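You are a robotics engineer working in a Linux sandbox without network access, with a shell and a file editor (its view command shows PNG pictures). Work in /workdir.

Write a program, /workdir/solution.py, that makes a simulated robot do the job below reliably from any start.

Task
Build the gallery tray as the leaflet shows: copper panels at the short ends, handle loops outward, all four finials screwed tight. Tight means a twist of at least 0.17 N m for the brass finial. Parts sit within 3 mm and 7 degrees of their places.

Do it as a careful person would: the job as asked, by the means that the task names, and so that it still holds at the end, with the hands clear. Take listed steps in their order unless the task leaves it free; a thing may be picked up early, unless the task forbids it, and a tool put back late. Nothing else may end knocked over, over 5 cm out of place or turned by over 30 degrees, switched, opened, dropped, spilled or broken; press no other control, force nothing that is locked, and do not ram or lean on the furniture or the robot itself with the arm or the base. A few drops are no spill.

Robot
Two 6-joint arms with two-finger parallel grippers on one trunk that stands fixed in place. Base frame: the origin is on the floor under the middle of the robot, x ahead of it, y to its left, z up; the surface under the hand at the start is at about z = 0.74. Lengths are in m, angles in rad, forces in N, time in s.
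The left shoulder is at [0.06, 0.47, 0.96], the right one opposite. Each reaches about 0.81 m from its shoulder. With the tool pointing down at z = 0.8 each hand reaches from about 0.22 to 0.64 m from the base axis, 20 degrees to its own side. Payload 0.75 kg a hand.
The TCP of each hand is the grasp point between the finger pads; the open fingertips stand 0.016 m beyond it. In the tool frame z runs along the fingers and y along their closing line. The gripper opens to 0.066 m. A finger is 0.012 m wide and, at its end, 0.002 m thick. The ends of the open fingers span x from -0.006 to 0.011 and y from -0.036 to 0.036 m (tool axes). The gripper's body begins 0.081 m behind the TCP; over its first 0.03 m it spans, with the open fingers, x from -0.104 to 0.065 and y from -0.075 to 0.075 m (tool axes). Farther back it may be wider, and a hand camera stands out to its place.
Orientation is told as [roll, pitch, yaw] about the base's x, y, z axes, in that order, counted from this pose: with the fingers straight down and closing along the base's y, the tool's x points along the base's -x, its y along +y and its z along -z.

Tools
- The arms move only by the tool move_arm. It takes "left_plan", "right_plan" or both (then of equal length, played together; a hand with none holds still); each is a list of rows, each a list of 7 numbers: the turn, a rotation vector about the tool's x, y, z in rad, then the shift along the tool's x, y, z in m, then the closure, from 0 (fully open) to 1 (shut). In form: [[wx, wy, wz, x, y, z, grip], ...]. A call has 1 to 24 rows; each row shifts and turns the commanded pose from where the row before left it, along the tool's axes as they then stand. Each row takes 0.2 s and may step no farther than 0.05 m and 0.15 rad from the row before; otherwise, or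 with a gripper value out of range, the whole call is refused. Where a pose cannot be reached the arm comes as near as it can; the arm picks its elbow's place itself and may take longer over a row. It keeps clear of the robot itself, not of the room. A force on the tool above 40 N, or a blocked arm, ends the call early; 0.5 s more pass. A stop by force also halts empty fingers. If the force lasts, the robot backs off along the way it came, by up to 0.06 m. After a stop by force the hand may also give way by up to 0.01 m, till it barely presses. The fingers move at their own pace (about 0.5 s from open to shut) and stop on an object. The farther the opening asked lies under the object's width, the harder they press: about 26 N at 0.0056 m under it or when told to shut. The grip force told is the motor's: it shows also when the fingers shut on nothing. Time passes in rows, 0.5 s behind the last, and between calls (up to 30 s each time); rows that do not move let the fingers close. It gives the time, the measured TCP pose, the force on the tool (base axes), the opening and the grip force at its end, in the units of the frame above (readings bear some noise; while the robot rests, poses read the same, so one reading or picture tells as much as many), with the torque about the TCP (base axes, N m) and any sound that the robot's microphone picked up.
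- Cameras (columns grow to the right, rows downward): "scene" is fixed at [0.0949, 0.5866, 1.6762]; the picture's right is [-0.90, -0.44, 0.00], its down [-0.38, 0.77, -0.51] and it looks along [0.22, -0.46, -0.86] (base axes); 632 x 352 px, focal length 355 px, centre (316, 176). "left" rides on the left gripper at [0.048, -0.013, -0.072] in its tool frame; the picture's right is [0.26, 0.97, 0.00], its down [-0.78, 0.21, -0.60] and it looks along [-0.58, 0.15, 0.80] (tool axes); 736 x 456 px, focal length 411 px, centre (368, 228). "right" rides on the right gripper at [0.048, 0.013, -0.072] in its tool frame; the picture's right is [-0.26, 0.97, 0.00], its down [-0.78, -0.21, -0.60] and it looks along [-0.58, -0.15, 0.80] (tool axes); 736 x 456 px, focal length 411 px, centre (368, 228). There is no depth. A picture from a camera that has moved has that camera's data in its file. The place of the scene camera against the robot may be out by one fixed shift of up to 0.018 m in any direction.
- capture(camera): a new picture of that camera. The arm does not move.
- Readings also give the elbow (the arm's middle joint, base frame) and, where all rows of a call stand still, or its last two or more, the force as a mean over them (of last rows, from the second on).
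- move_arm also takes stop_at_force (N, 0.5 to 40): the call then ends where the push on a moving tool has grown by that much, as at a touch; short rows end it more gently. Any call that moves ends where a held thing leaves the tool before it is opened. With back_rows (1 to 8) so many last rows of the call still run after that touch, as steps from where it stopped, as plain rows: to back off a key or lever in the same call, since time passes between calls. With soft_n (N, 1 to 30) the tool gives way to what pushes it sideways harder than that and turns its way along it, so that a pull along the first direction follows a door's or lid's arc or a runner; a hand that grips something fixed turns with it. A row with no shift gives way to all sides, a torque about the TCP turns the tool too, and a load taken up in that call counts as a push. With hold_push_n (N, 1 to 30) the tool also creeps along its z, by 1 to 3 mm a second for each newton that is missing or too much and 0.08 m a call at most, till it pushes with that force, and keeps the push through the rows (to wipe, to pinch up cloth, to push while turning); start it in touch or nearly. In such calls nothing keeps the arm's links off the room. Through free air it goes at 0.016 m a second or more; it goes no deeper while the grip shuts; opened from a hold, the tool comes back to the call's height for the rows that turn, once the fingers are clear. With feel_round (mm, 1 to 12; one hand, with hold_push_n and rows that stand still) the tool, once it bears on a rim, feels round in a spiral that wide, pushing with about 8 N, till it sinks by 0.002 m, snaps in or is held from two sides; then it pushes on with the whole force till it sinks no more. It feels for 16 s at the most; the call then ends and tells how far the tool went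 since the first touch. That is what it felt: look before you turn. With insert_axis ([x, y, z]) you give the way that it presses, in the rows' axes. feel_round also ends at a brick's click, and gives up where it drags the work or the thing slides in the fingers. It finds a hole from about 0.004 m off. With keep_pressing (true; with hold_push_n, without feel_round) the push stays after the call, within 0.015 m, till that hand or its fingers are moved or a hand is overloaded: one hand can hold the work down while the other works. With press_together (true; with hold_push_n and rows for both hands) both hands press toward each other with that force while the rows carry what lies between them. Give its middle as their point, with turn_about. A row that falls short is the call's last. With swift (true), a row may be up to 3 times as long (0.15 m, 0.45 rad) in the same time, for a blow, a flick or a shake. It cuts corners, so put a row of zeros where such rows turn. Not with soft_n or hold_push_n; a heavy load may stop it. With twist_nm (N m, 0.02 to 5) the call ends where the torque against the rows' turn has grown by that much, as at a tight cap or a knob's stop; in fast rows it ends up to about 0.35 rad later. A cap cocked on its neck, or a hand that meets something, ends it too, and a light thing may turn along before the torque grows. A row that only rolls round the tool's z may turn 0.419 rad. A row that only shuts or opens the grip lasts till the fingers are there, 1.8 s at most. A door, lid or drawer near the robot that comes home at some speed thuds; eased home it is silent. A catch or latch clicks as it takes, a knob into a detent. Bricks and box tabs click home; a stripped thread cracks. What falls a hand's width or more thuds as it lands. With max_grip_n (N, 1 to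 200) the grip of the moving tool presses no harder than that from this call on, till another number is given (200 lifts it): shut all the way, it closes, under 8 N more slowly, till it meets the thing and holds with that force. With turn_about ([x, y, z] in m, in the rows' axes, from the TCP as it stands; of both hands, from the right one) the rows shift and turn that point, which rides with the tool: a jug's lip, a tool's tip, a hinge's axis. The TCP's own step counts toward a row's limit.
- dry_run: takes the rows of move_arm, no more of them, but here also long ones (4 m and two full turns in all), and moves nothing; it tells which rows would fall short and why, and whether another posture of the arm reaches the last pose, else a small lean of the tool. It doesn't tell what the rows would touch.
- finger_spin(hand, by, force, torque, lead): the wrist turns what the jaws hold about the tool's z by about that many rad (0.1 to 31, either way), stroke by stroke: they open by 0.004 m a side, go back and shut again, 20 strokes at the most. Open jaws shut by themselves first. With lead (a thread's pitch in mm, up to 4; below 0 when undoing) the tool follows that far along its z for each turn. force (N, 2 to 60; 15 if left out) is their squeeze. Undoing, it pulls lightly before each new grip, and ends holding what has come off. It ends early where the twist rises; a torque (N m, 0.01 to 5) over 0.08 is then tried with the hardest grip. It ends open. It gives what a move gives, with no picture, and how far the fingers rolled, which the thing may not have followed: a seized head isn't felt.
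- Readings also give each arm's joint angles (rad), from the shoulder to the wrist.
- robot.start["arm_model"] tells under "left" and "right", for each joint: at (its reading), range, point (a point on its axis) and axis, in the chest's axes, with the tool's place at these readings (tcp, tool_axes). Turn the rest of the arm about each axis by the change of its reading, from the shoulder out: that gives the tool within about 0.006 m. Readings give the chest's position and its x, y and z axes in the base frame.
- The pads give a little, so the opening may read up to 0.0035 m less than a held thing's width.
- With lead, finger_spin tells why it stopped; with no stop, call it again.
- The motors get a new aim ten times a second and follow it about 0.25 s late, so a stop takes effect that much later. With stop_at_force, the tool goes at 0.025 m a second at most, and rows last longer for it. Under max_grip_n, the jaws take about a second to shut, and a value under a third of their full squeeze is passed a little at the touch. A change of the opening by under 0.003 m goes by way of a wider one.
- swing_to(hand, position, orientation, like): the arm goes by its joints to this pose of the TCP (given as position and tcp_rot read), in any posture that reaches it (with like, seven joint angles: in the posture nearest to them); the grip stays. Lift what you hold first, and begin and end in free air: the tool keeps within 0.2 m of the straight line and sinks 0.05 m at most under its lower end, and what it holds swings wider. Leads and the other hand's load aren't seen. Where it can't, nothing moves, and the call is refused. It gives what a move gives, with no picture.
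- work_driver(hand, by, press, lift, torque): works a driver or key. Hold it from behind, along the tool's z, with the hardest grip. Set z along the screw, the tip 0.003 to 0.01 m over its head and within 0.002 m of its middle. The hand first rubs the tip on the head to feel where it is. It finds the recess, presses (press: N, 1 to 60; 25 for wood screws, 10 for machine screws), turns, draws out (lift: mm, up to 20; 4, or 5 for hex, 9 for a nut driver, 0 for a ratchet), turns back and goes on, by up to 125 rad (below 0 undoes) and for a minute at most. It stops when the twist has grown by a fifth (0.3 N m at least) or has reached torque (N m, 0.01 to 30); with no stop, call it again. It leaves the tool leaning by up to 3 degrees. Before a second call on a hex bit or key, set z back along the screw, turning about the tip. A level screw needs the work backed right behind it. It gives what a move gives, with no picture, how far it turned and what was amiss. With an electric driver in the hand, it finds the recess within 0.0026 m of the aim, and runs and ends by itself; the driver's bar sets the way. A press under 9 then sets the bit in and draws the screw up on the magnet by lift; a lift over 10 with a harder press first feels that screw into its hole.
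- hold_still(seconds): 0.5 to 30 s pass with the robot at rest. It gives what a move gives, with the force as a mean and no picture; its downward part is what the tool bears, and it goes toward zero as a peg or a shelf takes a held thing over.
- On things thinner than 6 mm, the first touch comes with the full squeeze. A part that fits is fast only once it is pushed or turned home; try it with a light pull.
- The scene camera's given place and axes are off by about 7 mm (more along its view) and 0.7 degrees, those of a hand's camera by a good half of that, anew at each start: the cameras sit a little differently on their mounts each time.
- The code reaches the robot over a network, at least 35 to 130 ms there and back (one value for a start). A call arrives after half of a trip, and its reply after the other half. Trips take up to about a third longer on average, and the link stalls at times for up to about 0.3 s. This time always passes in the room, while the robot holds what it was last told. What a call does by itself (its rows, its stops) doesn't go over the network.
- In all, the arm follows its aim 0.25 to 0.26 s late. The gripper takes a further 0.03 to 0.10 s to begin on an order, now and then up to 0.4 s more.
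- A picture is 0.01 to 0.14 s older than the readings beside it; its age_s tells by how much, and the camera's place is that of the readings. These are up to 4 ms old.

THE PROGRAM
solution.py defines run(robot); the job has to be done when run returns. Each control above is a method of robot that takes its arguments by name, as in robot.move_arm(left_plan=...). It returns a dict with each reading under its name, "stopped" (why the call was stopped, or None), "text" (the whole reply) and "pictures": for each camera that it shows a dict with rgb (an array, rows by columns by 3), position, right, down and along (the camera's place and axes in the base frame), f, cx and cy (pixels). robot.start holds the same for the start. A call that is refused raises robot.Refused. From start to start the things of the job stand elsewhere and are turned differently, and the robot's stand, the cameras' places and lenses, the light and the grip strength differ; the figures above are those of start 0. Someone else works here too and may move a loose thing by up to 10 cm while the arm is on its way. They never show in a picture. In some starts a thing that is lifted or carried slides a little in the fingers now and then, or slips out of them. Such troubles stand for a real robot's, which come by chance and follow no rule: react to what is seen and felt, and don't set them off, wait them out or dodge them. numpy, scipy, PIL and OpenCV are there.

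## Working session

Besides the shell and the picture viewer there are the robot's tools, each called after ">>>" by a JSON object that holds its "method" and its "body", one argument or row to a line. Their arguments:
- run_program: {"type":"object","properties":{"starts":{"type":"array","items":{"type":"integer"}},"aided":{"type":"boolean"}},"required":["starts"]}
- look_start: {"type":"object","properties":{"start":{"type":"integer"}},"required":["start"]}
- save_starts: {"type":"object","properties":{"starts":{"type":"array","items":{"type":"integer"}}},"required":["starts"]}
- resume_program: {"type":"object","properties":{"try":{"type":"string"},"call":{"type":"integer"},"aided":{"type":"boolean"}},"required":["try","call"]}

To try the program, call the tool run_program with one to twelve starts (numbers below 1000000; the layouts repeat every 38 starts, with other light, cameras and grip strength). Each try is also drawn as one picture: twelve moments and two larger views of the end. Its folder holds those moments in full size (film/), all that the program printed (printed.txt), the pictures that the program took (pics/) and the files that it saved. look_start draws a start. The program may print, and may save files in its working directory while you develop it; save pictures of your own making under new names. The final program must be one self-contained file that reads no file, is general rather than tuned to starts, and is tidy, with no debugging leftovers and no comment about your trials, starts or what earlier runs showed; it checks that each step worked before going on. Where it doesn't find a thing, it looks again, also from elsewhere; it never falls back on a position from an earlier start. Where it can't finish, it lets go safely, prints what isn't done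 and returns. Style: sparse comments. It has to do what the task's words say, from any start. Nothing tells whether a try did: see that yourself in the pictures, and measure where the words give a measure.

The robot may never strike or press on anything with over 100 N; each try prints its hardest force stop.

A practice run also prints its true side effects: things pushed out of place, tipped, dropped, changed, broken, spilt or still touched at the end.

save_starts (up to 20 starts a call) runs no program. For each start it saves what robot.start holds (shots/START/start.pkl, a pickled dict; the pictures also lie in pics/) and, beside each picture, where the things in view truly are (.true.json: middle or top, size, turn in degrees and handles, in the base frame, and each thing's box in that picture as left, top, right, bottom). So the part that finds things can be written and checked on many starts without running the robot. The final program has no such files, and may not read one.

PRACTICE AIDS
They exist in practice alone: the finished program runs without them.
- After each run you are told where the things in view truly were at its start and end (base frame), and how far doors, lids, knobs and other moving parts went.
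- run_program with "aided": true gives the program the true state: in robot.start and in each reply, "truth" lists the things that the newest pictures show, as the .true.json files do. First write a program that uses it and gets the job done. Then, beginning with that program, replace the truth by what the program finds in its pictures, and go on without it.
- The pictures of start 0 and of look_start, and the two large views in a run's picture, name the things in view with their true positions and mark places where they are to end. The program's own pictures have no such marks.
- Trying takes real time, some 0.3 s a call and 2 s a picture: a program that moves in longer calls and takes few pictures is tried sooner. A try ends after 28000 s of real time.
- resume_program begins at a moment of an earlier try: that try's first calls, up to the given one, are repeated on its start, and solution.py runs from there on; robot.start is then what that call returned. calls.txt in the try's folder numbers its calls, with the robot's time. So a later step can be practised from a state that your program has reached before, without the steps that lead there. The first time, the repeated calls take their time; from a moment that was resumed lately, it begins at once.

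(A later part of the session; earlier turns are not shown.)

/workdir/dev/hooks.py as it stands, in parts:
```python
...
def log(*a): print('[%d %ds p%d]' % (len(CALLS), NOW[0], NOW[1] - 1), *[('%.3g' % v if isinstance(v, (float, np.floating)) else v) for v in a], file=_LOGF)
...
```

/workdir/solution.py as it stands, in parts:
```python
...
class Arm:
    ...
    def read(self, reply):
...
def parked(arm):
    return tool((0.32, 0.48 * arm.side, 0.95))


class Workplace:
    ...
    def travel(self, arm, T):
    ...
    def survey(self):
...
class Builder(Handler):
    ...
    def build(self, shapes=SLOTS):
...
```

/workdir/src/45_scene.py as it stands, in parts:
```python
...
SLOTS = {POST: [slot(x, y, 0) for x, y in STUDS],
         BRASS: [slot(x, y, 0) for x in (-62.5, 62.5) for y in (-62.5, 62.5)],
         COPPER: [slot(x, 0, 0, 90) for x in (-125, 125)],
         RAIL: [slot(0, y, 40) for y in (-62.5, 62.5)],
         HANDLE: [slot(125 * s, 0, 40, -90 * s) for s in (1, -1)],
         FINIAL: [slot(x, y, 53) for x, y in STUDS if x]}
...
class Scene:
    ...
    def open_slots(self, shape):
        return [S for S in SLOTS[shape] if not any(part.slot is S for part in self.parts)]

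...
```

```bash
cd /workdir; cat > dev/e13.py <<'EOF'
def run(robot):
    import traceback
    b = Builder(robot)
    try:
        b.survey(); b.build()
        b.travel(b.busy, parked(b.busy))
    except Exception:
        log('CRASH', traceback.format_exc())
    log('END', {s.name: len(b.scene.open_slots(s)) for s in SLOTS if b.scene.open_slots(s)})
EOF
cat src/*.py dev/hooks.py dev/e13.py > solution.py; python -c "import ast;ast.parse(open('solution.py').read())"; cat src/25_shapes.py src/45_scene.py src/50_plan.py
```

```text
# ---------------------------------------------------------------- shapes
# They are drawn in mm. An edge sample is a row of: point, direction, the normals of the two faces that meet
# there, a radius if it is the outline of a round rod, and 1 if it is a painted line.

MM = 0.001
TABLE = 0.74
FLOOR = 0.010
X, Y, Z = np.eye(3)


def samples(points, along, faces, radius=0, line=0):
    out = np.zeros((len(points), 14))
    out[:, :3], out[:, 3:6], out[:, 6:9], out[:, 9:12], out[:, 12:] = points * MM, along, *faces, (radius * MM, line)
    return out


def segment(a, b, faces=(Z, Z), step=2.5, **kind):
    a, b = np.array(a, float), np.array(b, float)
    n = max(1, round(norm(b - a) / step))
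    return samples(a + np.outer((np.arange(n) + 0.5) / n, b - a), (b - a) / norm(b - a), faces, **kind)


def ring(centre, r, faces=(0, 0), start=0, sweep=2 * PI, step=2.5, **kind):
    """A level circle; its faces are given by their normals' angles from the vertical."""
    n = max(4, round(sweep * r / step))
    a = start + sweep * (np.arange(n) + 0.5) / n
    out = np.c_[np.cos(a), np.sin(a), 0 * a]
    normals = [out * np.sin(f * DEG) + Z * np.cos(f * DEG) for f in faces]
    return samples(np.add(centre, r * out), np.cross(Z, out), normals, **kind)


def rod(a, b, radius):
    return np.vstack([segment(a, b, (9 * Z, -9 * Z), radius=s * radius) for s in (1, -1)])


def moved(T, edges):
    turned = (edges[:, 3:12].reshape(-1, 3) @ T[:3, :3].T).reshape(-1, 9)
    return np.c_[apply(T, edges[:, :3]), turned, edges[:, 12:]]


def around(count, *edges):
    return np.vstack([moved(flat(0, 0, 0, 2 * PI * k / count), np.vstack(edges)) for k in range(count)])


def upside_down(height):
    return pose(rot_x(PI), (0, 0, height * MM))


def both_ways_up(height, *edges):
    return np.vstack([*edges, moved(upside_down(height), np.vstack(edges))])


def slab(a, b, low, high, step=2.5):
    top = around(2, segment((1 - a, b, high), (a - 1, b, high), (Z, Y), step),
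                 segment((a, 1 - b, high), (a, b - 1, high), (Z, X), step / 2))
    upright = [segment((a, s * b, low + 1), (a, s * b, high - 1), (X, s * Y), step) for s in (1, -1)]
    return np.vstack([both_ways_up(low + high, top), around(2, *upright)])


def box(a, b, low, high, x=0, y=0):
    """A box is a pose and its half sizes."""
    return shift(x * MM, y * MM, (low + high) / 2 * MM), np.array([a, b, (high - low) / 2]) * MM


def grid(xs, ys, zs):
    return np.array(list(itertools.product(xs, ys, zs))) * MM


class Shape:
    """Edges to fit, points that show its colour, boxes that it fills, and the poses in which it looks the same."""

    def __init__(self, name, colour, edges, marks, boxes, turns=2, height=None):
        self.name, self.colour, self.edges, self.marks, self.boxes = name, colour, edges, marks, boxes
        self.alike = [flat(0, 0, 0, 2 * PI * k / turns) for k in range(turns)]
        if height:
            self.alike += [S @ upside_down(height) for S in self.alike]
        corners = grid(*[(-1000, 1000)] * 3)
        self.corners = np.vstack([apply(T, corners * half) for T, half in boxes])
        self.middle = (self.corners.max(0) + self.corners.min(0)) / 2
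        self.half = self.corners.max(0) - self.middle

    def solid(self, T):
        return [(T @ B, half) for B, half in self.boxes]

    def heights(self, T):
        z = apply(T, self.corners)[:, 2]
        return z.min(), z.max()

    def marks_at(self, T):
        """Steel shows its own colour only on top; its sides mirror the table."""
        if self.colour != "steel":
            return self.marks
        up = np.trunc((self.marks - self.middle) / self.half * 1.01) @ T[2, :3]
        return self.marks[up > up.max() - 0.01]


def post_shape():
    end = [segment((4.4, -3.5, 40), (4.4, 3.5, 40), step=1.5), segment((5.4, -2, 40), (5.4, 2, 40), step=2)]
    sides = [segment((10, 10, 2), (10, 10, 38), (X, Y), 4)]
    for s in (1, -1):
        end += [segment((9.4, s * 3, 40), (9.4, s * 9, 40), (Z, X), 1.5),
                segment((6, s * 2.7, 40), (9, s * 2.7, 40), step=1.5)]
        sides.append(segment((10, s * 2.1, 2), (10, s * 2.1, 38), (X, X), 5))
    edges = around(4, both_ways_up(40, *end), *sides)
    side = grid((-10, 10), (-6, 6), (4, 15, 25, 36))
    marks = np.vstack([grid((-7, -4.8, 4.8, 7), (-6.5, 6.5), (0, 40)), side, side[:, [1, 0, 2]]])
    return Shape("post", "steel", edges, marks, [box(10, 10, 0, 40)], 4, 40)


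def panel_shape(metal):
    a = np.arange(8) * PI / 4
    along = np.c_[-3.9 * np.sin(a), 2.1 * np.cos(a), 0 * a]
    petal = samples(np.c_[7.9 + 3.9 * np.cos(a), 2.1 * np.sin(a), 0 * a], along / norm(along, axis=1)[:, None], (Z, Z))
    flower = around(8, moved(flat(0, 0, 0, PI / 8), petal))
    face = [moved(pose(rot_x(PI / 2), np.array([x, -1.5, 19.5]) * MM), flower) for x in (-37.5, -12.5, 12.5, 37.5)]
    marks = np.vstack([grid(range(-52, 53, 13), [0], [36]), grid((-52, 52), [0], (4, 14, 25))])
    shape = Shape(metal + " panel", metal, slab(56, 1.5, 0, 39), marks, [box(56, 1.5, 0, 39)], 2, 39)
    shape.flowers = around(2, *face)
    return shape


def rail_shape():
    holes = [ring((x, 0, z), r, step=2) for x in (-125, 0, 125) for r, z in ((4.5, 9), (3.5, 8))]
    return Shape("rail", "wood", np.vstack([slab(137, 11, 0, 8.4, 6), both_ways_up(9, *holes)]),
                 grid(np.linspace(-133, 133, 12), (-7, 7), [9]), [box(137, 11, 0, 9)], 2, 9)


def handle_shape():
    loop = [rod((s * 35, 15, 12.3), (s * 34.5, 30, 15.5), 2.9) for s in (1, -1)]
    loop.append(rod((-18, 46.8, 19.3), (18, 46.8, 19.3), 2.9))
    holes = [ring((x, 0, 13), 3.6, step=1.2) for x in (-62.5, 62.5)]
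    marks = np.vstack([grid(np.linspace(-70, 70, 6), (-8, 8), [13]), grid((-35, 35), (19, 24, 29), [14.5]),
                       grid(np.linspace(-18, 18, 6), [46.8], [19.3])])
    boxes = [box(74.5, 12, 9, 13), box(50, 10, 0, 9), box(33, 2.5, 17, 22, y=47)]
    boxes += [box(2.5, 16, 11, 20, x, 28) for x in (-35, 35)]
    return Shape("handle", "brass", np.vstack([slab(74.4, 11.8, 9.2, 13, 4), *loop, *holes]), marks, boxes, 1)


def finial_shape():
    edges = np.vstack([ring((0, 0, 0), 11.4, (90, 180), step=1.5), ring((0, 0, 11.3), 11.8, (0, 90), step=1.5),
                       ring((0, 0, 16.8), 7.6, step=1.5, radius=1.5), ring((0, 0, 28), 0.9, step=0.7),
                       rod((0, 0, 1), (0, 0, 11), 11.9)])
    marks = np.vstack([ring((0, 0, z), 9.5, step=8)[:, :3] for z in (2, 11)] + [[0, 0, 24 * MM]])
    return Shape("finial", "brass", edges, marks, [box(10, 10, 0, 12), box(7, 7, 12, 20), box(2, 2, 20, 28)], 12)


def tray_shape():
    line = {"line": 1, "step": 3}
    frame = around(2, segment((-108, 47, 0), (108, 47, 0), **line), segment((108, -47, 0), (108, 47, 0), **line))
    scales = [ring((53 + 8 * k, (j - (5 - k) / 2) * 13, 0), 6.4, start=-1.15, sweep=2.3, line=1, step=4)
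              for k in range(6) for j in range(6 - k)]
    rim = around(2, segment((-127, 82.1, -0.2), (127, 82.1, -0.2)), segment((144.7, -64, -0.2), (144.7, 64, -0.2)),
                 *[ring((s * 126.7, 64.1, -0.2), 18, start=(1 - s) * PI / 4, sweep=PI / 2) for s in (1, -1)])
    studs, boxes = [], [box(147, 84.5, -10, 0)]
    for x, y in STUDS:
        top = 65 if x else 47.5
        stud = np.vstack([around(4, segment((3.2, 3.2, 1), (3.2, 3.2, 37), (X, Y))),
                          rod((0, 0, 40), (0, 0, top - 2), 2.7)])
        studs.append(moved(shift(x * MM, y * MM), stud))
        boxes.append(box(2.8, 2.8, 0, top, x, y))
    inlay = np.vstack([frame, around(2, *scales)] + [ring((0, 0, 0), r, **line) for r in (47, 20, 16.9)])
    shape = Shape("tray", None, np.vstack([inlay, rim, *studs]), None, boxes)
    shape.inlay, shape.border = inlay, np.vstack([frame, rim[::2]])
    return shape


STUDS = [(x, y) for x in (-125, 0, 125) for y in (-62.5, 62.5)]
TRAY, POST, RAIL, HANDLE, FINIAL = tray_shape(), post_shape(), rail_shape(), handle_shape(), finial_shape()
BRASS, COPPER = panel_shape("brass"), panel_shape("copper")

# Two convex pieces of a finger; y counts outward from its pad.
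FINGER = [np.array(piece) * MM for piece in (
    [(8.5, 0, 16.5), (8.5, 2, 16.5), (-2, 0, 16.5), (-2, 2, 16.5), (15, 3, -27), (15, 20, -27), (-32, 5, -42),
     (-32, 24, -42), (5, 4, -55), (5, 26, -55), (-25, 4, -58)],
    [(x, y, z) for x, z, inner, outer in ((15, -27, 3, 20), (20.5, -35, 4.5, 24), (23.5, -43, 5, 27), (23, -51, 5.5, 27),
                                          (19, -57, 5.5, 27), (8, -75, 6, 27), (-10, -75, 6, 27))
     for y in (inner, outer)])]


# ---------------------------------------------------------------- what stands where

def slot(x, y, z, yaw=0):
    return flat(x * MM, y * MM, z * MM, yaw * DEG)


# The places in the tray's frame, in the leaflet's order.
SLOTS = {POST: [slot(x, y, 0) for x, y in STUDS],
         BRASS: [slot(x, y, 0) for x in (-62.5, 62.5) for y in (-62.5, 62.5)],
         COPPER: [slot(x, 0, 0, 90) for x in (-125, 125)],
         RAIL: [slot(0, y, 40) for y in (-62.5, 62.5)],
         HANDLE: [slot(125 * s, 0, 40, -90 * s) for s in (1, -1)],
         FINIAL: [slot(x, y, 53) for x, y in STUDS if x]}
PANELS = BRASS, COPPER
IN_RACK = shift(z=TABLE + 0.012)
LYING = pose(rot_x(PI / 2), (0, 0, 0.0015))
RESTS = {POST: [shift(), pose(rot_y(PI / 2), (0, 0, 0.01))], BRASS: [LYING], COPPER: [LYING], RAIL: [shift()],
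         HANDLE: [shift()], FINIAL: [shift(), pose(rot_y(PI / 2), (0, 0, 0.012))]}
PLATFORM = [box(300, 700, 0, 836, -120), box(100, 100, 0, 870, 65, 470), box(100, 100, 0, 870, 65, -470)]


def leaflet_box(T, width=210):
    return T @ pose(rot_y(30 * DEG)) @ shift(0.1, 0, 0.1), np.array([100, width, 200]) * MM


def find_leaflet(pics, tray):
    """The middle of the leaflet's lower edge: behind it the pictures show paper, before it none."""
    cell, half, middle = 0.005, np.array([0.2, 0.55]), tray[:2, 3] + [0.3, 0]
    paper, seen = (sum(pic.from_above((pic.clear & (pic.colours["paper"] | all_)).astype(np.float32),
                                      shift(*middle, TABLE), half, cell) for pic in pics) for all_ in (False, True))
    share = (paper - 0.4 * seen) / (seen + 0.3)
    cells, found = grid(range(-260, 261, 5), range(-260, 261, 5), [0])[:, [1, 0, 2]], []
    for yaw in np.arange(-40, 41, 2) * DEG:
        x, y, _ = (cells @ rot_z(yaw)).T.reshape(3, 105, 105)
        stamp = (np.abs(x) < 0.025) * (np.abs(y) < 0.245) * np.where((x > 0) & (np.abs(y) < 0.21), 1.0, -1.0)
        _, score, _, where = cv2.minMaxLoc(cv2.filter2D(share, -1, stamp, borderType=cv2.BORDER_CONSTANT))
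        found.append((score / np.abs(stamp).sum(), flat(*(middle - half + np.array(where) * cell), TABLE, yaw)))
    score, T = max(found, key=lambda f: f[0])
    return T if score > 0.17 else None


def clearance(points, radii, boxes):
    """The smallest gap between some balls and some boxes, up to 3 cm."""
    if not boxes:
        return 0.03
    middle = (points.max(0) + points.min(0)) / 2
    local, half = in_boxes(middle[None], boxes)
    near = norm(np.maximum(np.abs(local) - half, 0), axis=2)[:, 0] < (norm(points - middle, axis=1) + radii).max() + 0.03
    if not near.any():
        return 0.03
    local, half = in_boxes(points, list(itertools.compress(boxes, near)))
    return min(0.03, (norm(np.maximum(np.abs(local) - half, 0), axis=2) - radii).min())


def support(pics, shape, T):
    """How well all pictures agree that a part stands at T."""
    edges, marks, score, weight = shape.edges[shape.edges[:, 12] == 0], shape.marks_at(T), 0, 0.3
    for pic in pics:
        seen = pic.shows(apply(T, marks)).mean() ** 2 * min(1, 0.3 / apart(pic.camera, T)) ** 2
        if seen > 0.1:
            colour = colour_scores(pic, T[None], shape, marks)[0]
            score += seen * colour * (colour + edge_scores(pic, T[None], edges, 1.5)[0])
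            weight += seen
    return score / weight


class Part:
    def __init__(self, shape, T):
        self.shape, self.pose, self.slot = shape, T, None

    @property
    def middle(self):
        return apply(self.pose, self.shape.middle)


class Scene:
    def __init__(self, tray):
        self.tray, self.parts, self.rack = tray, [], []
        self.footing = apply(tray, TRAY.corners)
        self.leaflet = leaflet_box(shift(tray[0, 3] + 0.18, 0, TABLE), 700)

    def boxes(self, *without):
        parts = [b for part in self.parts if part not in without for b in part.shape.solid(part.pose)]
        return [self.leaflet] + self.rack + parts + (TRAY not in without) * TRAY.solid(self.tray)

    def loose(self, shape):
        return [part for part in self.parts if part.shape is shape and part.slot is None]

    def missing(self, shape):
        return len(SLOTS[shape]) - sum(part.shape is shape for part in self.parts)

    def open_slots(self, shape):
        return [S for S in SLOTS[shape] if not any(part.slot is S for part in self.parts)]

    def over_tray(self, points):
        return (np.abs(apply(inv(self.tray), points)[..., :2]) < TRAY.half[:2]).all(-1)

    def on_table(self, points):
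        """Whether the points lie among the places where things have stood."""
        hull = cv2.convexHull((self.footing[:, :2] / MM).astype(np.float32))
        return all(cv2.pointPolygonTest(hull, (p[:2] / MM).tolist(), True) > -10 for p in points)

    def riders(self):
        return [part for part in self.parts if self.over_tray(part.middle)]

    def move_tray(self, T):
        for part in self.riders():
            part.pose = T @ inv(self.tray) @ part.pose
        self.tray = T

    def gather(self, pics, sightings):
        """Adds the missing parts from sightings (shape, fit), the best borne out first."""
        rated = [(support(pics, shape, fit.pose) + fit.match * fit.seen / 2, shape, fit.pose) for shape, fit in sightings]
        for score, shape, T in sorted(rated, key=lambda r: -r[0]):
            inside = apply(T, np.vstack([shape.marks, shape.edges[::4, :3]]))
            if score > 0.7 and self.missing(shape) and clearance(inside, 0, self.boxes(TRAY)[len(self.rack) + 1:]) > 0.001:
                self.parts.append(Part(shape, T))
                self.footing = np.vstack([self.footing, apply(T, shape.corners)])
                self.parts[-1].score = score  # DEV

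    def sight(self, pic, shape, rest):
        def allowed(middles):
            return (self.over_tray(middles) == on_tray) & ~pic.hidden(middles, [self.leaflet])

        on_tray = abs(shape.heights(rest)[0] - TABLE - FLOOR - 0.001 * (shape is FINIAL)) < 0.0015
        return [(shape, fit) for fit in detect(pic, shape, rest, self.boxes(), allowed)]

    def find_rack(self):
        panels = [part.pose for part in self.parts if part.shape in PANELS]
        if panels:
            T = panels[0]
            x, y, _ = apply(inv(T), [P[:3, 3] for P in panels]).T / MM
            self.rack = [(T @ B, half) for B, half in [box(36, np.ptp(y) / 2 + 20, -12, 10, x.mean(), y.mean())]]


# ---------------------------------------------------------------- planning

TRAVEL_HEIGHT = TABLE + 0.105
DETOUR = 3.0


@cache
def hand_balls(gap, side):
    """Balls that fill the hand, in the tool frame: centres and radii."""
    finger = [(x, 15.5, z, 12) for x in (-2, 12) for z in (-38, -52, -66)]
    for u, v in itertools.product(np.linspace(0, 1, 10) ** 1.3, np.linspace(0, 1, 5)):
        tip, root = np.array([8 - 9.5 * v, 1, 15.7, 1.1]), np.array([8 - 33 * v, 11.5 + 3 * v, -29 - 11 * v, 9.5])
        finger.append(tip + u * (root - tip))
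    body = [(x, y, -87, 16) for x in (-26, -10, 6) for y in np.linspace(-62, 62, 7)]
    body += [(x, 0, -118, 27) for x in (-95, -65, -35)] + [(0, 0, z, 45) for z in (-140, -190)]
    body += [(53, -15 * side, -80, 12), (40, -15 * side, -100, 12)]
    balls = np.vstack([(np.array(finger) + [0, gap / 2 / MM, 0, 0]) * [1, s, 1, 1] for s in (1, -1)] + [body]) * MM
    return balls[:, :3], balls[:, 3]


class Grip:
    """The ways to hold a shape across its y, with the fingertips at the height tip.

    On the way down to its seat it has to find a hole or groove at each of the heights entries; sway helps it to.
    """

    def __init__(self, width, spare, tip, offsets, tilts, entries, sway, yaws=(0,)):
        self.width, self.opening = width * MM, (width + 2 * spare) * MM
        self.entries, self.sway = np.array(entries) * MM, sway * MM
        self.balls = {side: [np.concatenate(column) for column in zip(hand_balls(self.opening, side),
                                                                      hand_balls(self.width, side))] for side in (1, -1)}
        self.poses, self.tilts, self.costs = [], [], []
        for x, yaw, tilt in itertools.product(offsets, yaws, tilts):
            c, s = np.cos(tilt * DEG), abs(np.sin(tilt * DEG))
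            self.poses.append(tool(np.array([x, 0, tip + 5.25 * s + 4 * c]) * MM, yaw, tilt * DEG)
                              @ shift(-0.00325 * min(1, 3 * s), 0, -0.0125))
            self.tilts.append(tilt)
            self.costs.append((tilt / 35) ** 2 + (x / 40) ** 2)


PANEL_GRIP = Grip(3, 9, 19, (-30, -15, 0, 15, 30), (-30, -20, -10, 0, 10, 20, 30, 38, 45), [40], 1.0)
GRIPS = {POST: Grip(20, 8, 20, [0], (-45, -30, -20, -10, 0, 10, 20, 30, 38, 45), [65, 38], 1.3),
         BRASS: PANEL_GRIP, COPPER: PANEL_GRIP,
         RAIL: Grip(22, 7, 1.5, range(-100, 101, 20), (-20, 0, 15, 30, 45), [25, 7.5], 1.3),
         HANDLE: Grip(24, 6, 4, (-15, 0, 15), (-20, -10, 0, 10, 20, 30, 40), [16, 9], 1.0, (0, PI)),
         FINIAL: Grip(23, 7, 3.5, [0], (-45, -30, -15, 0, 15, 30, 45, 55), [12], 1.0)}
TABLE_TOP = box(1000, 1000, 0, TABLE / MM - 3)


def hover(T, drop):
    """The pose over T at which a thing that hangs down by drop passes over everything."""
    return shift(z=max(0.02, TRAVEL_HEIGHT + drop - T[2, 3])) @ T


def pose_cost(arm, T, balls, boxes):
    """How awkward a pose of the hand is; infinite if it is out of reach or too close to something."""
    if not arm.reaches(T):
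        return np.inf
    (centres, radii), q = balls, arm.motors(T)
    room = clearance(apply(T, centres), radii, boxes)
    own = clearance(apply(forward(arm.shoulder, q), centres), radii, PLATFORM)
    if min(room, own, clearance(apply(T, centres), radii - 0.01, PLATFORM), clearance(apply(T, centres), radii, [TABLE_TOP])) < 0.002:
        return np.inf
    cramped = sum(max(0, 1 - gap / 0.01) ** 2 for gap in (room, own))
    return 3 * cramped + max(0, (arm.stretch(T) - 0.55) / 0.03) ** 2 + 0.3 * q[3] ** 2 + (q[5] / 3) ** 4 + 0.05 / q[4] ** 2


def grip_costs(arms, shape, T, boxes, upright=False):
    """The cost of each arm, grip and like pose for a part at T."""
    grip = GRIPS[shape]
    costs = np.full((len(arms), len(grip.poses), len(shape.alike)), np.inf)
    low = shape.heights(T)[0]
    for (j, G), (k, S) in itertools.product(enumerate(grip.poses), enumerate(shape.alike)):
        H = T @ S @ G
        if H[2, 2] < -0.55 and abs(H[2, 1]) < 0.3 and not (upright and grip.tilts[j]):
            for i, arm in enumerate(arms):
                if arm.reaches(hover(H, H[2, 3] - low)):
                    costs[i, j, k] = grip.costs[j] / 2 + pose_cost(arm, H, grip.balls[arm.side], boxes)
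    return costs


class Move:
    """The best way to carry a part, given the costs of taking it and of setting it down at the pose to."""

    def __init__(self, arms, part, take, give, to, slot=None):
        total = take.min(2) + give.min(2)
        i, j = np.unravel_index(total.argmin(), total.shape)
        self.cost, self.arm, self.part, self.slot = total[i, j], arms[i], part, slot
        self.grasp, self.bound_for, self.slide = GRIPS[part.shape].poses[j], slot, None
        self.turn, self.to = part.shape.alike[take[i, j].argmin()], to @ part.shape.alike[give[i, j].argmin()]


def free_cost(arm, T, boxes):
    centres, radii = hand_balls(OPEN, arm.side)
    return pose_cost(arm, T, (centres, radii + 0.01), boxes) if arm.reaches(T, 0.005) else np.inf


def view_of(arms, point, boxes, distance=0.28, near=None, turns=(0, 30, -30, 60, -60, 90, -90)):
    """An arm and a pose, turned like near if given, from which its camera looks down on a point; or None."""
    options = []
    for arm, turn, tilt, farther in itertools.product(arms, turns, range(-20, 41, 10), (0, 0.06)):
        heading = np.arctan2(*(point - arm.shoulder)[1::-1]) if near is None else yaw_of(near) + PI
        T = view_pose(arm, point, distance + farther, heading + turn * DEG, tilt * DEG, row=130)
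        if T[2, 3] > TRAVEL_HEIGHT + 0.02:
            options.append((abs(tilt) / 10 + abs(turn) / 40 + 20 * farther + free_cost(arm, T, boxes), arm, T))
    cost, arm, T = min(options, key=lambda o: o[0], default=(np.inf, None, None))
    return (arm, T) if cost < np.inf else None
```

```bash
cd /workdir; cat src/30_vision.py
```

```text
# ---------------------------------------------------------------- pictures

RANDOM = np.random.default_rng(0)


def camera_pose(data):
    U, _, V = np.linalg.svd(np.c_[data["right"], data["down"], data["along"]])
    return pose(U @ V, data["position"])


def in_boxes(points, boxes):
    """The points in the frame of each box, and the boxes' half sizes."""
    poses, halves = (np.array(column) for column in zip(*boxes))
    return (points - poses[:, None, :3, 3]) @ poses[:, :3, :3], halves[:, None]


class View:
    """What an arm's camera has before it at the joint readings q."""

    def __init__(self, arm, q):
        self.arm, self.q, self.gap = arm, q, arm.gap
        self.f, self.centre, self.size = arm.lens
        self.place()

    def place(self):
        self.tcp = self.arm.true_pose(self.q)
        self.camera = self.tcp @ self.arm.eye
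        self.to_camera = inv(self.camera)

    def project(self, P):
        return P[..., :2] / np.maximum(P[..., 2:], 0.005) * self.f + self.centre

    def pixels(self, points):
        return self.project(apply(self.to_camera, points))

    def at(self, image, uv):
        u, v = (np.clip(uv[..., i] + 0.5, 0, self.size[i] - 1).astype(int) for i in (0, 1))
        return image[v, u]

    def rays(self, uv):
        return np.c_[(uv - self.centre) / self.f, np.ones(len(uv))] @ self.camera[:3, :3].T

    @cached_property
    def clear(self):
        """Where the fingers leave the view free."""
        mask = np.pad(np.ones(self.size[::-1] - 2, np.uint8), 1)
        for side, piece in itertools.product((1, -1), FINGER):
            uv = self.pixels(apply(self.tcp, (piece + Y * self.gap / 2) * [1, side, 1]))
            cv2.fillConvexPoly(mask, cv2.convexHull(uv.astype(np.int32)), 0)
        return cv2.erode(mask, np.ones((7, 7), np.uint8)) > 0

    def shows(self, points):
        return self.at(self.clear, self.pixels(points))

    def hidden(self, points, boxes):
        if not boxes:
            return np.zeros(len(points), bool)
        local, half = in_boxes(np.vstack([points, self.camera[:3, 3]]), boxes)
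        ray = local[:, -1:] - local[:, :-1] + 1e-9
        ray /= norm(ray, axis=2, keepdims=True)
        middle, span = -local[:, :-1] / ray, (half - 0.0003) / np.abs(ray)
        enter, leave = (middle - span).max(2), (middle + span).min(2)
        return ((enter > 0) & (enter < leave)).any(0)


class Picture(View):
    def __init__(self, data, arm):
        super().__init__(arm, arm.q)
        self.rgb = np.asarray(data["rgb"])
        self.soft = cv2.GaussianBlur(self.rgb.astype(np.float32), (0, 0), 0.7)
        self.fields = {}

    @cached_property
    def colours(self):
        light = np.log(self.soft + 6)
        red, blue = (light[..., i] - light[..., 1] for i in (0, 2))
        grey = (np.abs(red) < 0.13) & (np.abs(blue + 0.06) < 0.19)
        glare = self.soft[..., :2].min(2) > 235
        copper = (blue < -0.25) & (red + 0.3 * blue > 0.12)
        return {"steel": grey & (self.soft[..., 1] > 45),
                "paper": grey & (self.soft[..., 1] > 120),
                "wood": (red > 0.06) & (red + 1.2 * blue > 0) & (blue > -0.3),
                "brass": (blue < -0.4) & (red > -0.2) & ~copper | glare,
                "copper": copper}

    @cached_property
    def thin_edges(self):
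        """Strength and doubled direction of each colour step, as a complex number."""
        gx, gy = (cv2.Sobel(self.soft, -1, i, 1 - i) for i in (1, 0))
        doubled = ((gx + 1j * gy) ** 2).sum(2)
        thin = cv2.Canny(gx.astype(np.int16), gy.astype(np.int16), 14, 24, L2gradient=True) > 0
        return (doubled / (np.abs(doubled) + 50 ** 2) * (thin & self.clear)).astype(np.complex64)

    def field(self, blur):
        if blur not in self.fields:
            both = np.dstack([self.thin_edges.real, self.thin_edges.imag])
            both = cv2.GaussianBlur(both, (0, 0), blur) * blur * 2.5
            self.fields[blur] = both / np.maximum(1, np.hypot(both[..., :1], both[..., 1:])) ** 0.7
        return self.fields[blur]

    def from_above(self, image, frame, half, cell):
        """The image laid on the frame's xy plane; rows run along y and columns along x."""
        K = np.array([[self.f, 0, self.centre[0]], [0, self.f, self.centre[1]], [0, 0, 1]])
        cells = np.array([[cell, 0, -half[0]], [0, cell, -half[1]], [0, 0, 1]])
        H = K @ (self.to_camera @ frame)[:3, [0, 1, 3]] @ cells
        w, h = (int(round(2 * v / cell)) + 1 for v in half)
        out = cv2.warpPerspective(image, H, (w, h), flags=cv2.INTER_LINEAR | cv2.WARP_INVERSE_MAP)
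        out[H[2, 0] * np.arange(w) + H[2, 1] * np.arange(h)[:, None] + H[2, 2] < 0.02] = 0
        return out


# ---------------------------------------------------------------- fitting shapes to pictures

def facing(pic, T, edges, boxes=()):
    """The edge samples that the camera could see on a shape at T, with rods moved out to their outlines."""
    view = apply(inv(T), pic.camera[:3, 3]) - edges[:, :3]
    aside = np.cross(edges[:, 3:6], view)
    edges = np.c_[edges[:, :3] + aside / norm(aside, axis=1)[:, None] * edges[:, 12:13], edges[:, 3:]]
    edges = edges[np.maximum(*[(edges[:, i:i + 3] * view).sum(1) for i in (6, 9)]) > 0.12 * norm(view, axis=1)]
    return edges[~pic.hidden(apply(T, edges[:, :3]), boxes)]


def nearest_edge(pic, uv, normal, radius, lines):
    """Signed pixels from each sample to the nearest bright line or colour step across it."""
    offsets = np.arange(-radius - 3, radius + 4)
    across = uv[:, None] + normal[:, None] * offsets[:, None]
    along = (normal[:, ::-1] * [1, -1])[:, None]
    P = sum(cv2.remap(pic.soft, (across + k * along).astype(np.float32), None, cv2.INTER_LINEAR,
                      borderMode=cv2.BORDER_REPLICATE) for k in (-1, 0, 1)) / 3
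    grey, lines = P.min(2), lines[:, None] > 0
    s = np.where(lines, grey[:, 2:-2] - (grey[:, :-4] + grey[:, 4:]) / 2, norm(P[:, 3:-1] - P[:, 1:-3], axis=2))
    strong = np.where(lines, grey[:, 3:-3] - np.maximum(grey[:, :-6], grey[:, 6:]) > 12,
                      s[:, 1:-1] > np.maximum(9, 0.25 * s.max(1, keepdims=True)))
    peak = strong & (s[:, 1:-1] >= s[:, :-2]) & (s[:, 1:-1] > s[:, 2:])
    d = offsets[3:-3] + (s[:, 2:] - s[:, :-2]) / 2 / np.maximum(2 * s[:, 1:-1] - s[:, 2:] - s[:, :-2], 1e-6)
    d = np.where(peak, d, 1e3)
    return d[np.arange(len(d)), np.abs(d).argmin(1)]


def edge_misses(pic, T, edges, radius, frame):
    """Pixel misses of the samples in view, and their rates under a twist of the shape about the frame."""
    C, F = pic.to_camera @ T, pic.to_camera @ frame
    edges = edges[pic.shows(apply(T, edges[:, :3]))]
    if not len(edges):
        return np.zeros(0), np.zeros((0, 6))
    P = apply(C, edges[:, :3])
    uv = pic.project(P)
    along = pic.project(P + 1e-4 * edges[:, 3:6] @ C[:3, :3].T) - uv
    normal = along[:, ::-1] * [1, -1] / (norm(along, axis=1)[:, None] + 1e-12)
    rate = np.c_[normal, -(normal * P[:, :2]).sum(1) / P[:, 2]] * pic.f / P[:, 2:] @ F[:3, :3]
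    d = nearest_edge(pic, uv, normal, int(np.ceil(radius)), edges[:, 13])
    return d, np.c_[np.cross(apply(inv(F), P), rate), rate]


class Fit:
    """Least squares fit of edges from the pose T on; the spread bounds the twist about the frame."""

    def __init__(self, pic, T, edges, frame, spread, radii=(3, 2, 1.5, 1.5), x=np.zeros(6)):
        rest = inv(frame) @ T
        for radius in radii:
            now = frame @ twist(x)
            d, J = edge_misses(pic, now @ rest, edges, radius, now)
            w = np.clip(1 - (d / radius) ** 2, 0, 1) ** 2
            self.information = J.T @ (J * w[:, None]) + np.diag(1 / spread ** 2)
            x = untwist(twist(x) @ twist(np.linalg.solve(self.information, J.T @ (w * d) - x / spread ** 2)))
        self.x, self.pose = x, frame @ twist(x) @ rest
        self.doubt = np.sqrt(np.diag(inv(self.information)))
        self.count = int((np.abs(d) < 0.8).sum())
        self.match = self.count / (len(d) + 3)
        self.seen = len(d) / max(1, len(edges))


def edge_scores(pic, poses, edges, blur):
    """How well the picture's edges bear out each of many poses."""
    C = (pic.to_camera @ poses).astype(np.float32)
    edges = edges.astype(np.float32)
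    turn = C[:, :3, :3].transpose(0, 2, 1)
    P, along = edges[:, :3] @ turn + C[:, None, :3, 3], edges[:, 3:6] @ turn
    eye = -(C[:, None, :3, 3] @ C[:, :3, :3])[:, 0]
    front = np.any([eye @ n.T > (n * edges[:, :3]).sum(1) for n in (edges[:, 6:9], edges[:, 9:12])], axis=0)
    du, dv = (along[..., i] * P[..., 2] - P[..., i] * along[..., 2] for i in (0, 1))
    uv = pic.project(P)
    found = pic.at(pic.field(blur), uv)
    agree = (found[..., 0] * (dv * dv - du * du) - 2 * found[..., 1] * du * dv) / (du * du + dv * dv + 1e-12)
    return (np.where(pic.at(pic.clear, uv), agree, 0.25) * front).sum(1) / (front.sum(1) + 1)


def colour_scores(pic, poses, shape, marks):
    """The share of the marks in view that show the shape's colour, for each of many poses."""
    C = pic.to_camera @ poses
    uv = pic.project(marks @ C[:, :3, :3].transpose(0, 2, 1) + C[:, None, :3, 3])
    clear = pic.at(pic.clear, uv)
    return (pic.at(pic.colours[shape.colour], uv) & clear).sum(1) / (clear.sum(1) + 0.7)


def search(pic, T, edges, frame, spread, blurs=(3, 3, 1.5, 1.5), count=300):
    """The twist about the frame that lays the edges best, by a narrowing random search."""
    edges, best = edges[RANDOM.permutation(len(edges))[:160]], np.zeros((1, 6))
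    for i, blur in enumerate(blurs):
        x = np.vstack([best, best[np.arange(count) % len(best)] + RANDOM.normal(size=(count, 6)) * spread * 0.42 ** i])
        twists = np.tile(np.eye(4), (len(x), 1, 1))
        twists[:, :3, :3], twists[:, :3, 3] = Rotation.from_rotvec(x[:, :3]).as_matrix(), x[:, 3:]
        scores = edge_scores(pic, frame @ twists @ (inv(frame) @ T), edges, blur) - 0.004 * ((x / spread) ** 2).sum(1)
        best = x[np.argsort(-scores)[:5]]
    return best[0]


def refit(pic, T, edges, frame, spread):
    """A fit from T itself, unless a search round it finds a clearly better one."""
    edges = edges[pic.shows(apply(T, edges[:, :3]))]
    near = Fit(pic, T, edges, frame, spread)
    if len(edges) < 15:
        return near
    far = Fit(pic, T, edges, frame, spread, x=search(pic, T, edges, frame, spread))
    return far if far.count > 1.08 * near.count + 2 else near


def level_frame(shape, T):
    """An upright frame in the middle of a part, with x along its length."""
    axis = T[:3, np.argmax(shape.half * norm(T[:2, :3], axis=0))]
    return flat(*apply(T, shape.middle), np.arctan2(axis[1], axis[0]))


def locate(pic, shape, T, boxes, play=0.004, lengthwise=1):
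    """Fits a resting part near T; None where the picture shows too little of it."""
    frame, boxes = level_frame(shape, T), list(boxes)
    turn = 1e-5 if shape is FINIAL and T[2, 2] > 0.9 else min(0.4, play / shape.half.max())
    spread = np.array([1e-5, 1e-5, turn, play * lengthwise, play, 1e-6])
    edges = facing(pic, T, shape.edges, boxes + shape.solid(T))
    if len(edges) < 15:
        return None
    starts = T, frame @ twist(search(pic, T, edges, frame, spread)) @ inv(frame) @ T
    spread[5] = 0.0005
    near, far = (Fit(pic, S, facing(pic, S, shape.edges, boxes + shape.solid(S)), level_frame(shape, S), spread)
                 for S in starts)
    fit = far if far.count > 1.04 * near.count + 2 else near
    marks = shape.marks_at(T)
    marks = marks[~pic.hidden(apply(fit.pose, marks), boxes)]
    fit.colour = colour_scores(pic, fit.pose[None], shape, marks)[0]
    return fit if fit.count > 20 else None


def colour_guesses(pic, shape, rest, count=12000):
    """Random poses of a resting part that put one of its marks on a pixel of its colour."""
    mask = cv2.morphologyEx((pic.colours[shape.colour] & pic.clear).astype(np.uint8), cv2.MORPH_OPEN, np.ones((2, 2)))
    _, labels, stats, _ = cv2.connectedComponentsWithStats(mask)
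    v, u = np.nonzero(mask)
    area, rays = stats[labels[v, u], 4], pic.rays(np.c_[u, v])
    depth = (rest[2, 3] - pic.camera[2, 3]) / np.minimum(rays[:, 2], -1e-3)
    weight = (area > 12) * (area * (depth / pic.f) ** 2 < 8 * shape.half.max() ** 2) * (depth < 0.5) / np.sqrt(area)
    if not weight.any():
        return np.zeros((0, 4, 4))
    rays = rays[RANDOM.choice(len(rays), count, p=weight / weight.sum())]
    poses = np.tile(np.eye(4), (count, 1, 1))
    poses[:, :3, :3] = Rotation.from_rotvec(RANDOM.uniform(0, 2 * PI, (count, 1)) * Z).as_matrix()
    poses = poses @ rest
    marks = (poses[:, :3, :3] @ RANDOM.choice(shape.marks_at(rest), count)[..., None])[..., 0] + poses[:, :3, 3]
    poses[:, :3, 3] += pic.camera[:3, 3] + rays * (marks[:, 2:] - pic.camera[2, 3]) / rays[:, 2:] - marks
    return poses


def detect(pic, shape, rest, boxes, allowed):
    """All parts of a shape that rest, as in the pose rest, where allowed(middles) lets them."""
    poses = colour_guesses(pic, shape, rest, 4000 if shape.half.max() < 0.03 else 30000)
    poses = poses[allowed(poses[:, :3] @ np.r_[shape.middle, 1])]
    scores = colour_scores(pic, poses, shape, shape.marks_at(rest))
    order = np.argsort(-scores)[:min(1500, (scores > 0.6).sum())]
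    sharp = shape.edges[shape.edges[:, 12] == 0]
    scores = scores[order] + edge_scores(pic, poses[order], sharp[RANDOM.permutation(len(sharp))[:120]], 3)
    poses, found = poses[order][np.argsort(-scores)][:(scores > 0.9).sum()], []
    for _ in range(12):
        if not len(poses):
            break
        fit = locate(pic, shape, poses[0], boxes, 0.003, 1 + shape.half.max() / 0.04)
        middles = poses[:, :3] @ np.r_[shape.middle, 1]
        keep = norm(middles - middles[0], axis=1) > 0.008
        if fit and fit.match > 0.5 and fit.colour > 0.6 and not any(overlap(shape, fit.pose, other.pose) for other in found):
            found.append(fit)
            keep &= (np.abs(apply(inv(fit.pose), middles) - shape.middle) > 1.5 * shape.half + 0.008).any(1)
        poses = poses[keep]
    return found


def overlap(shape, A, B):
    return (np.abs(apply(inv(A) @ B, shape.middle) - shape.middle) < 1.2 * shape.half + 0.008).all()
```

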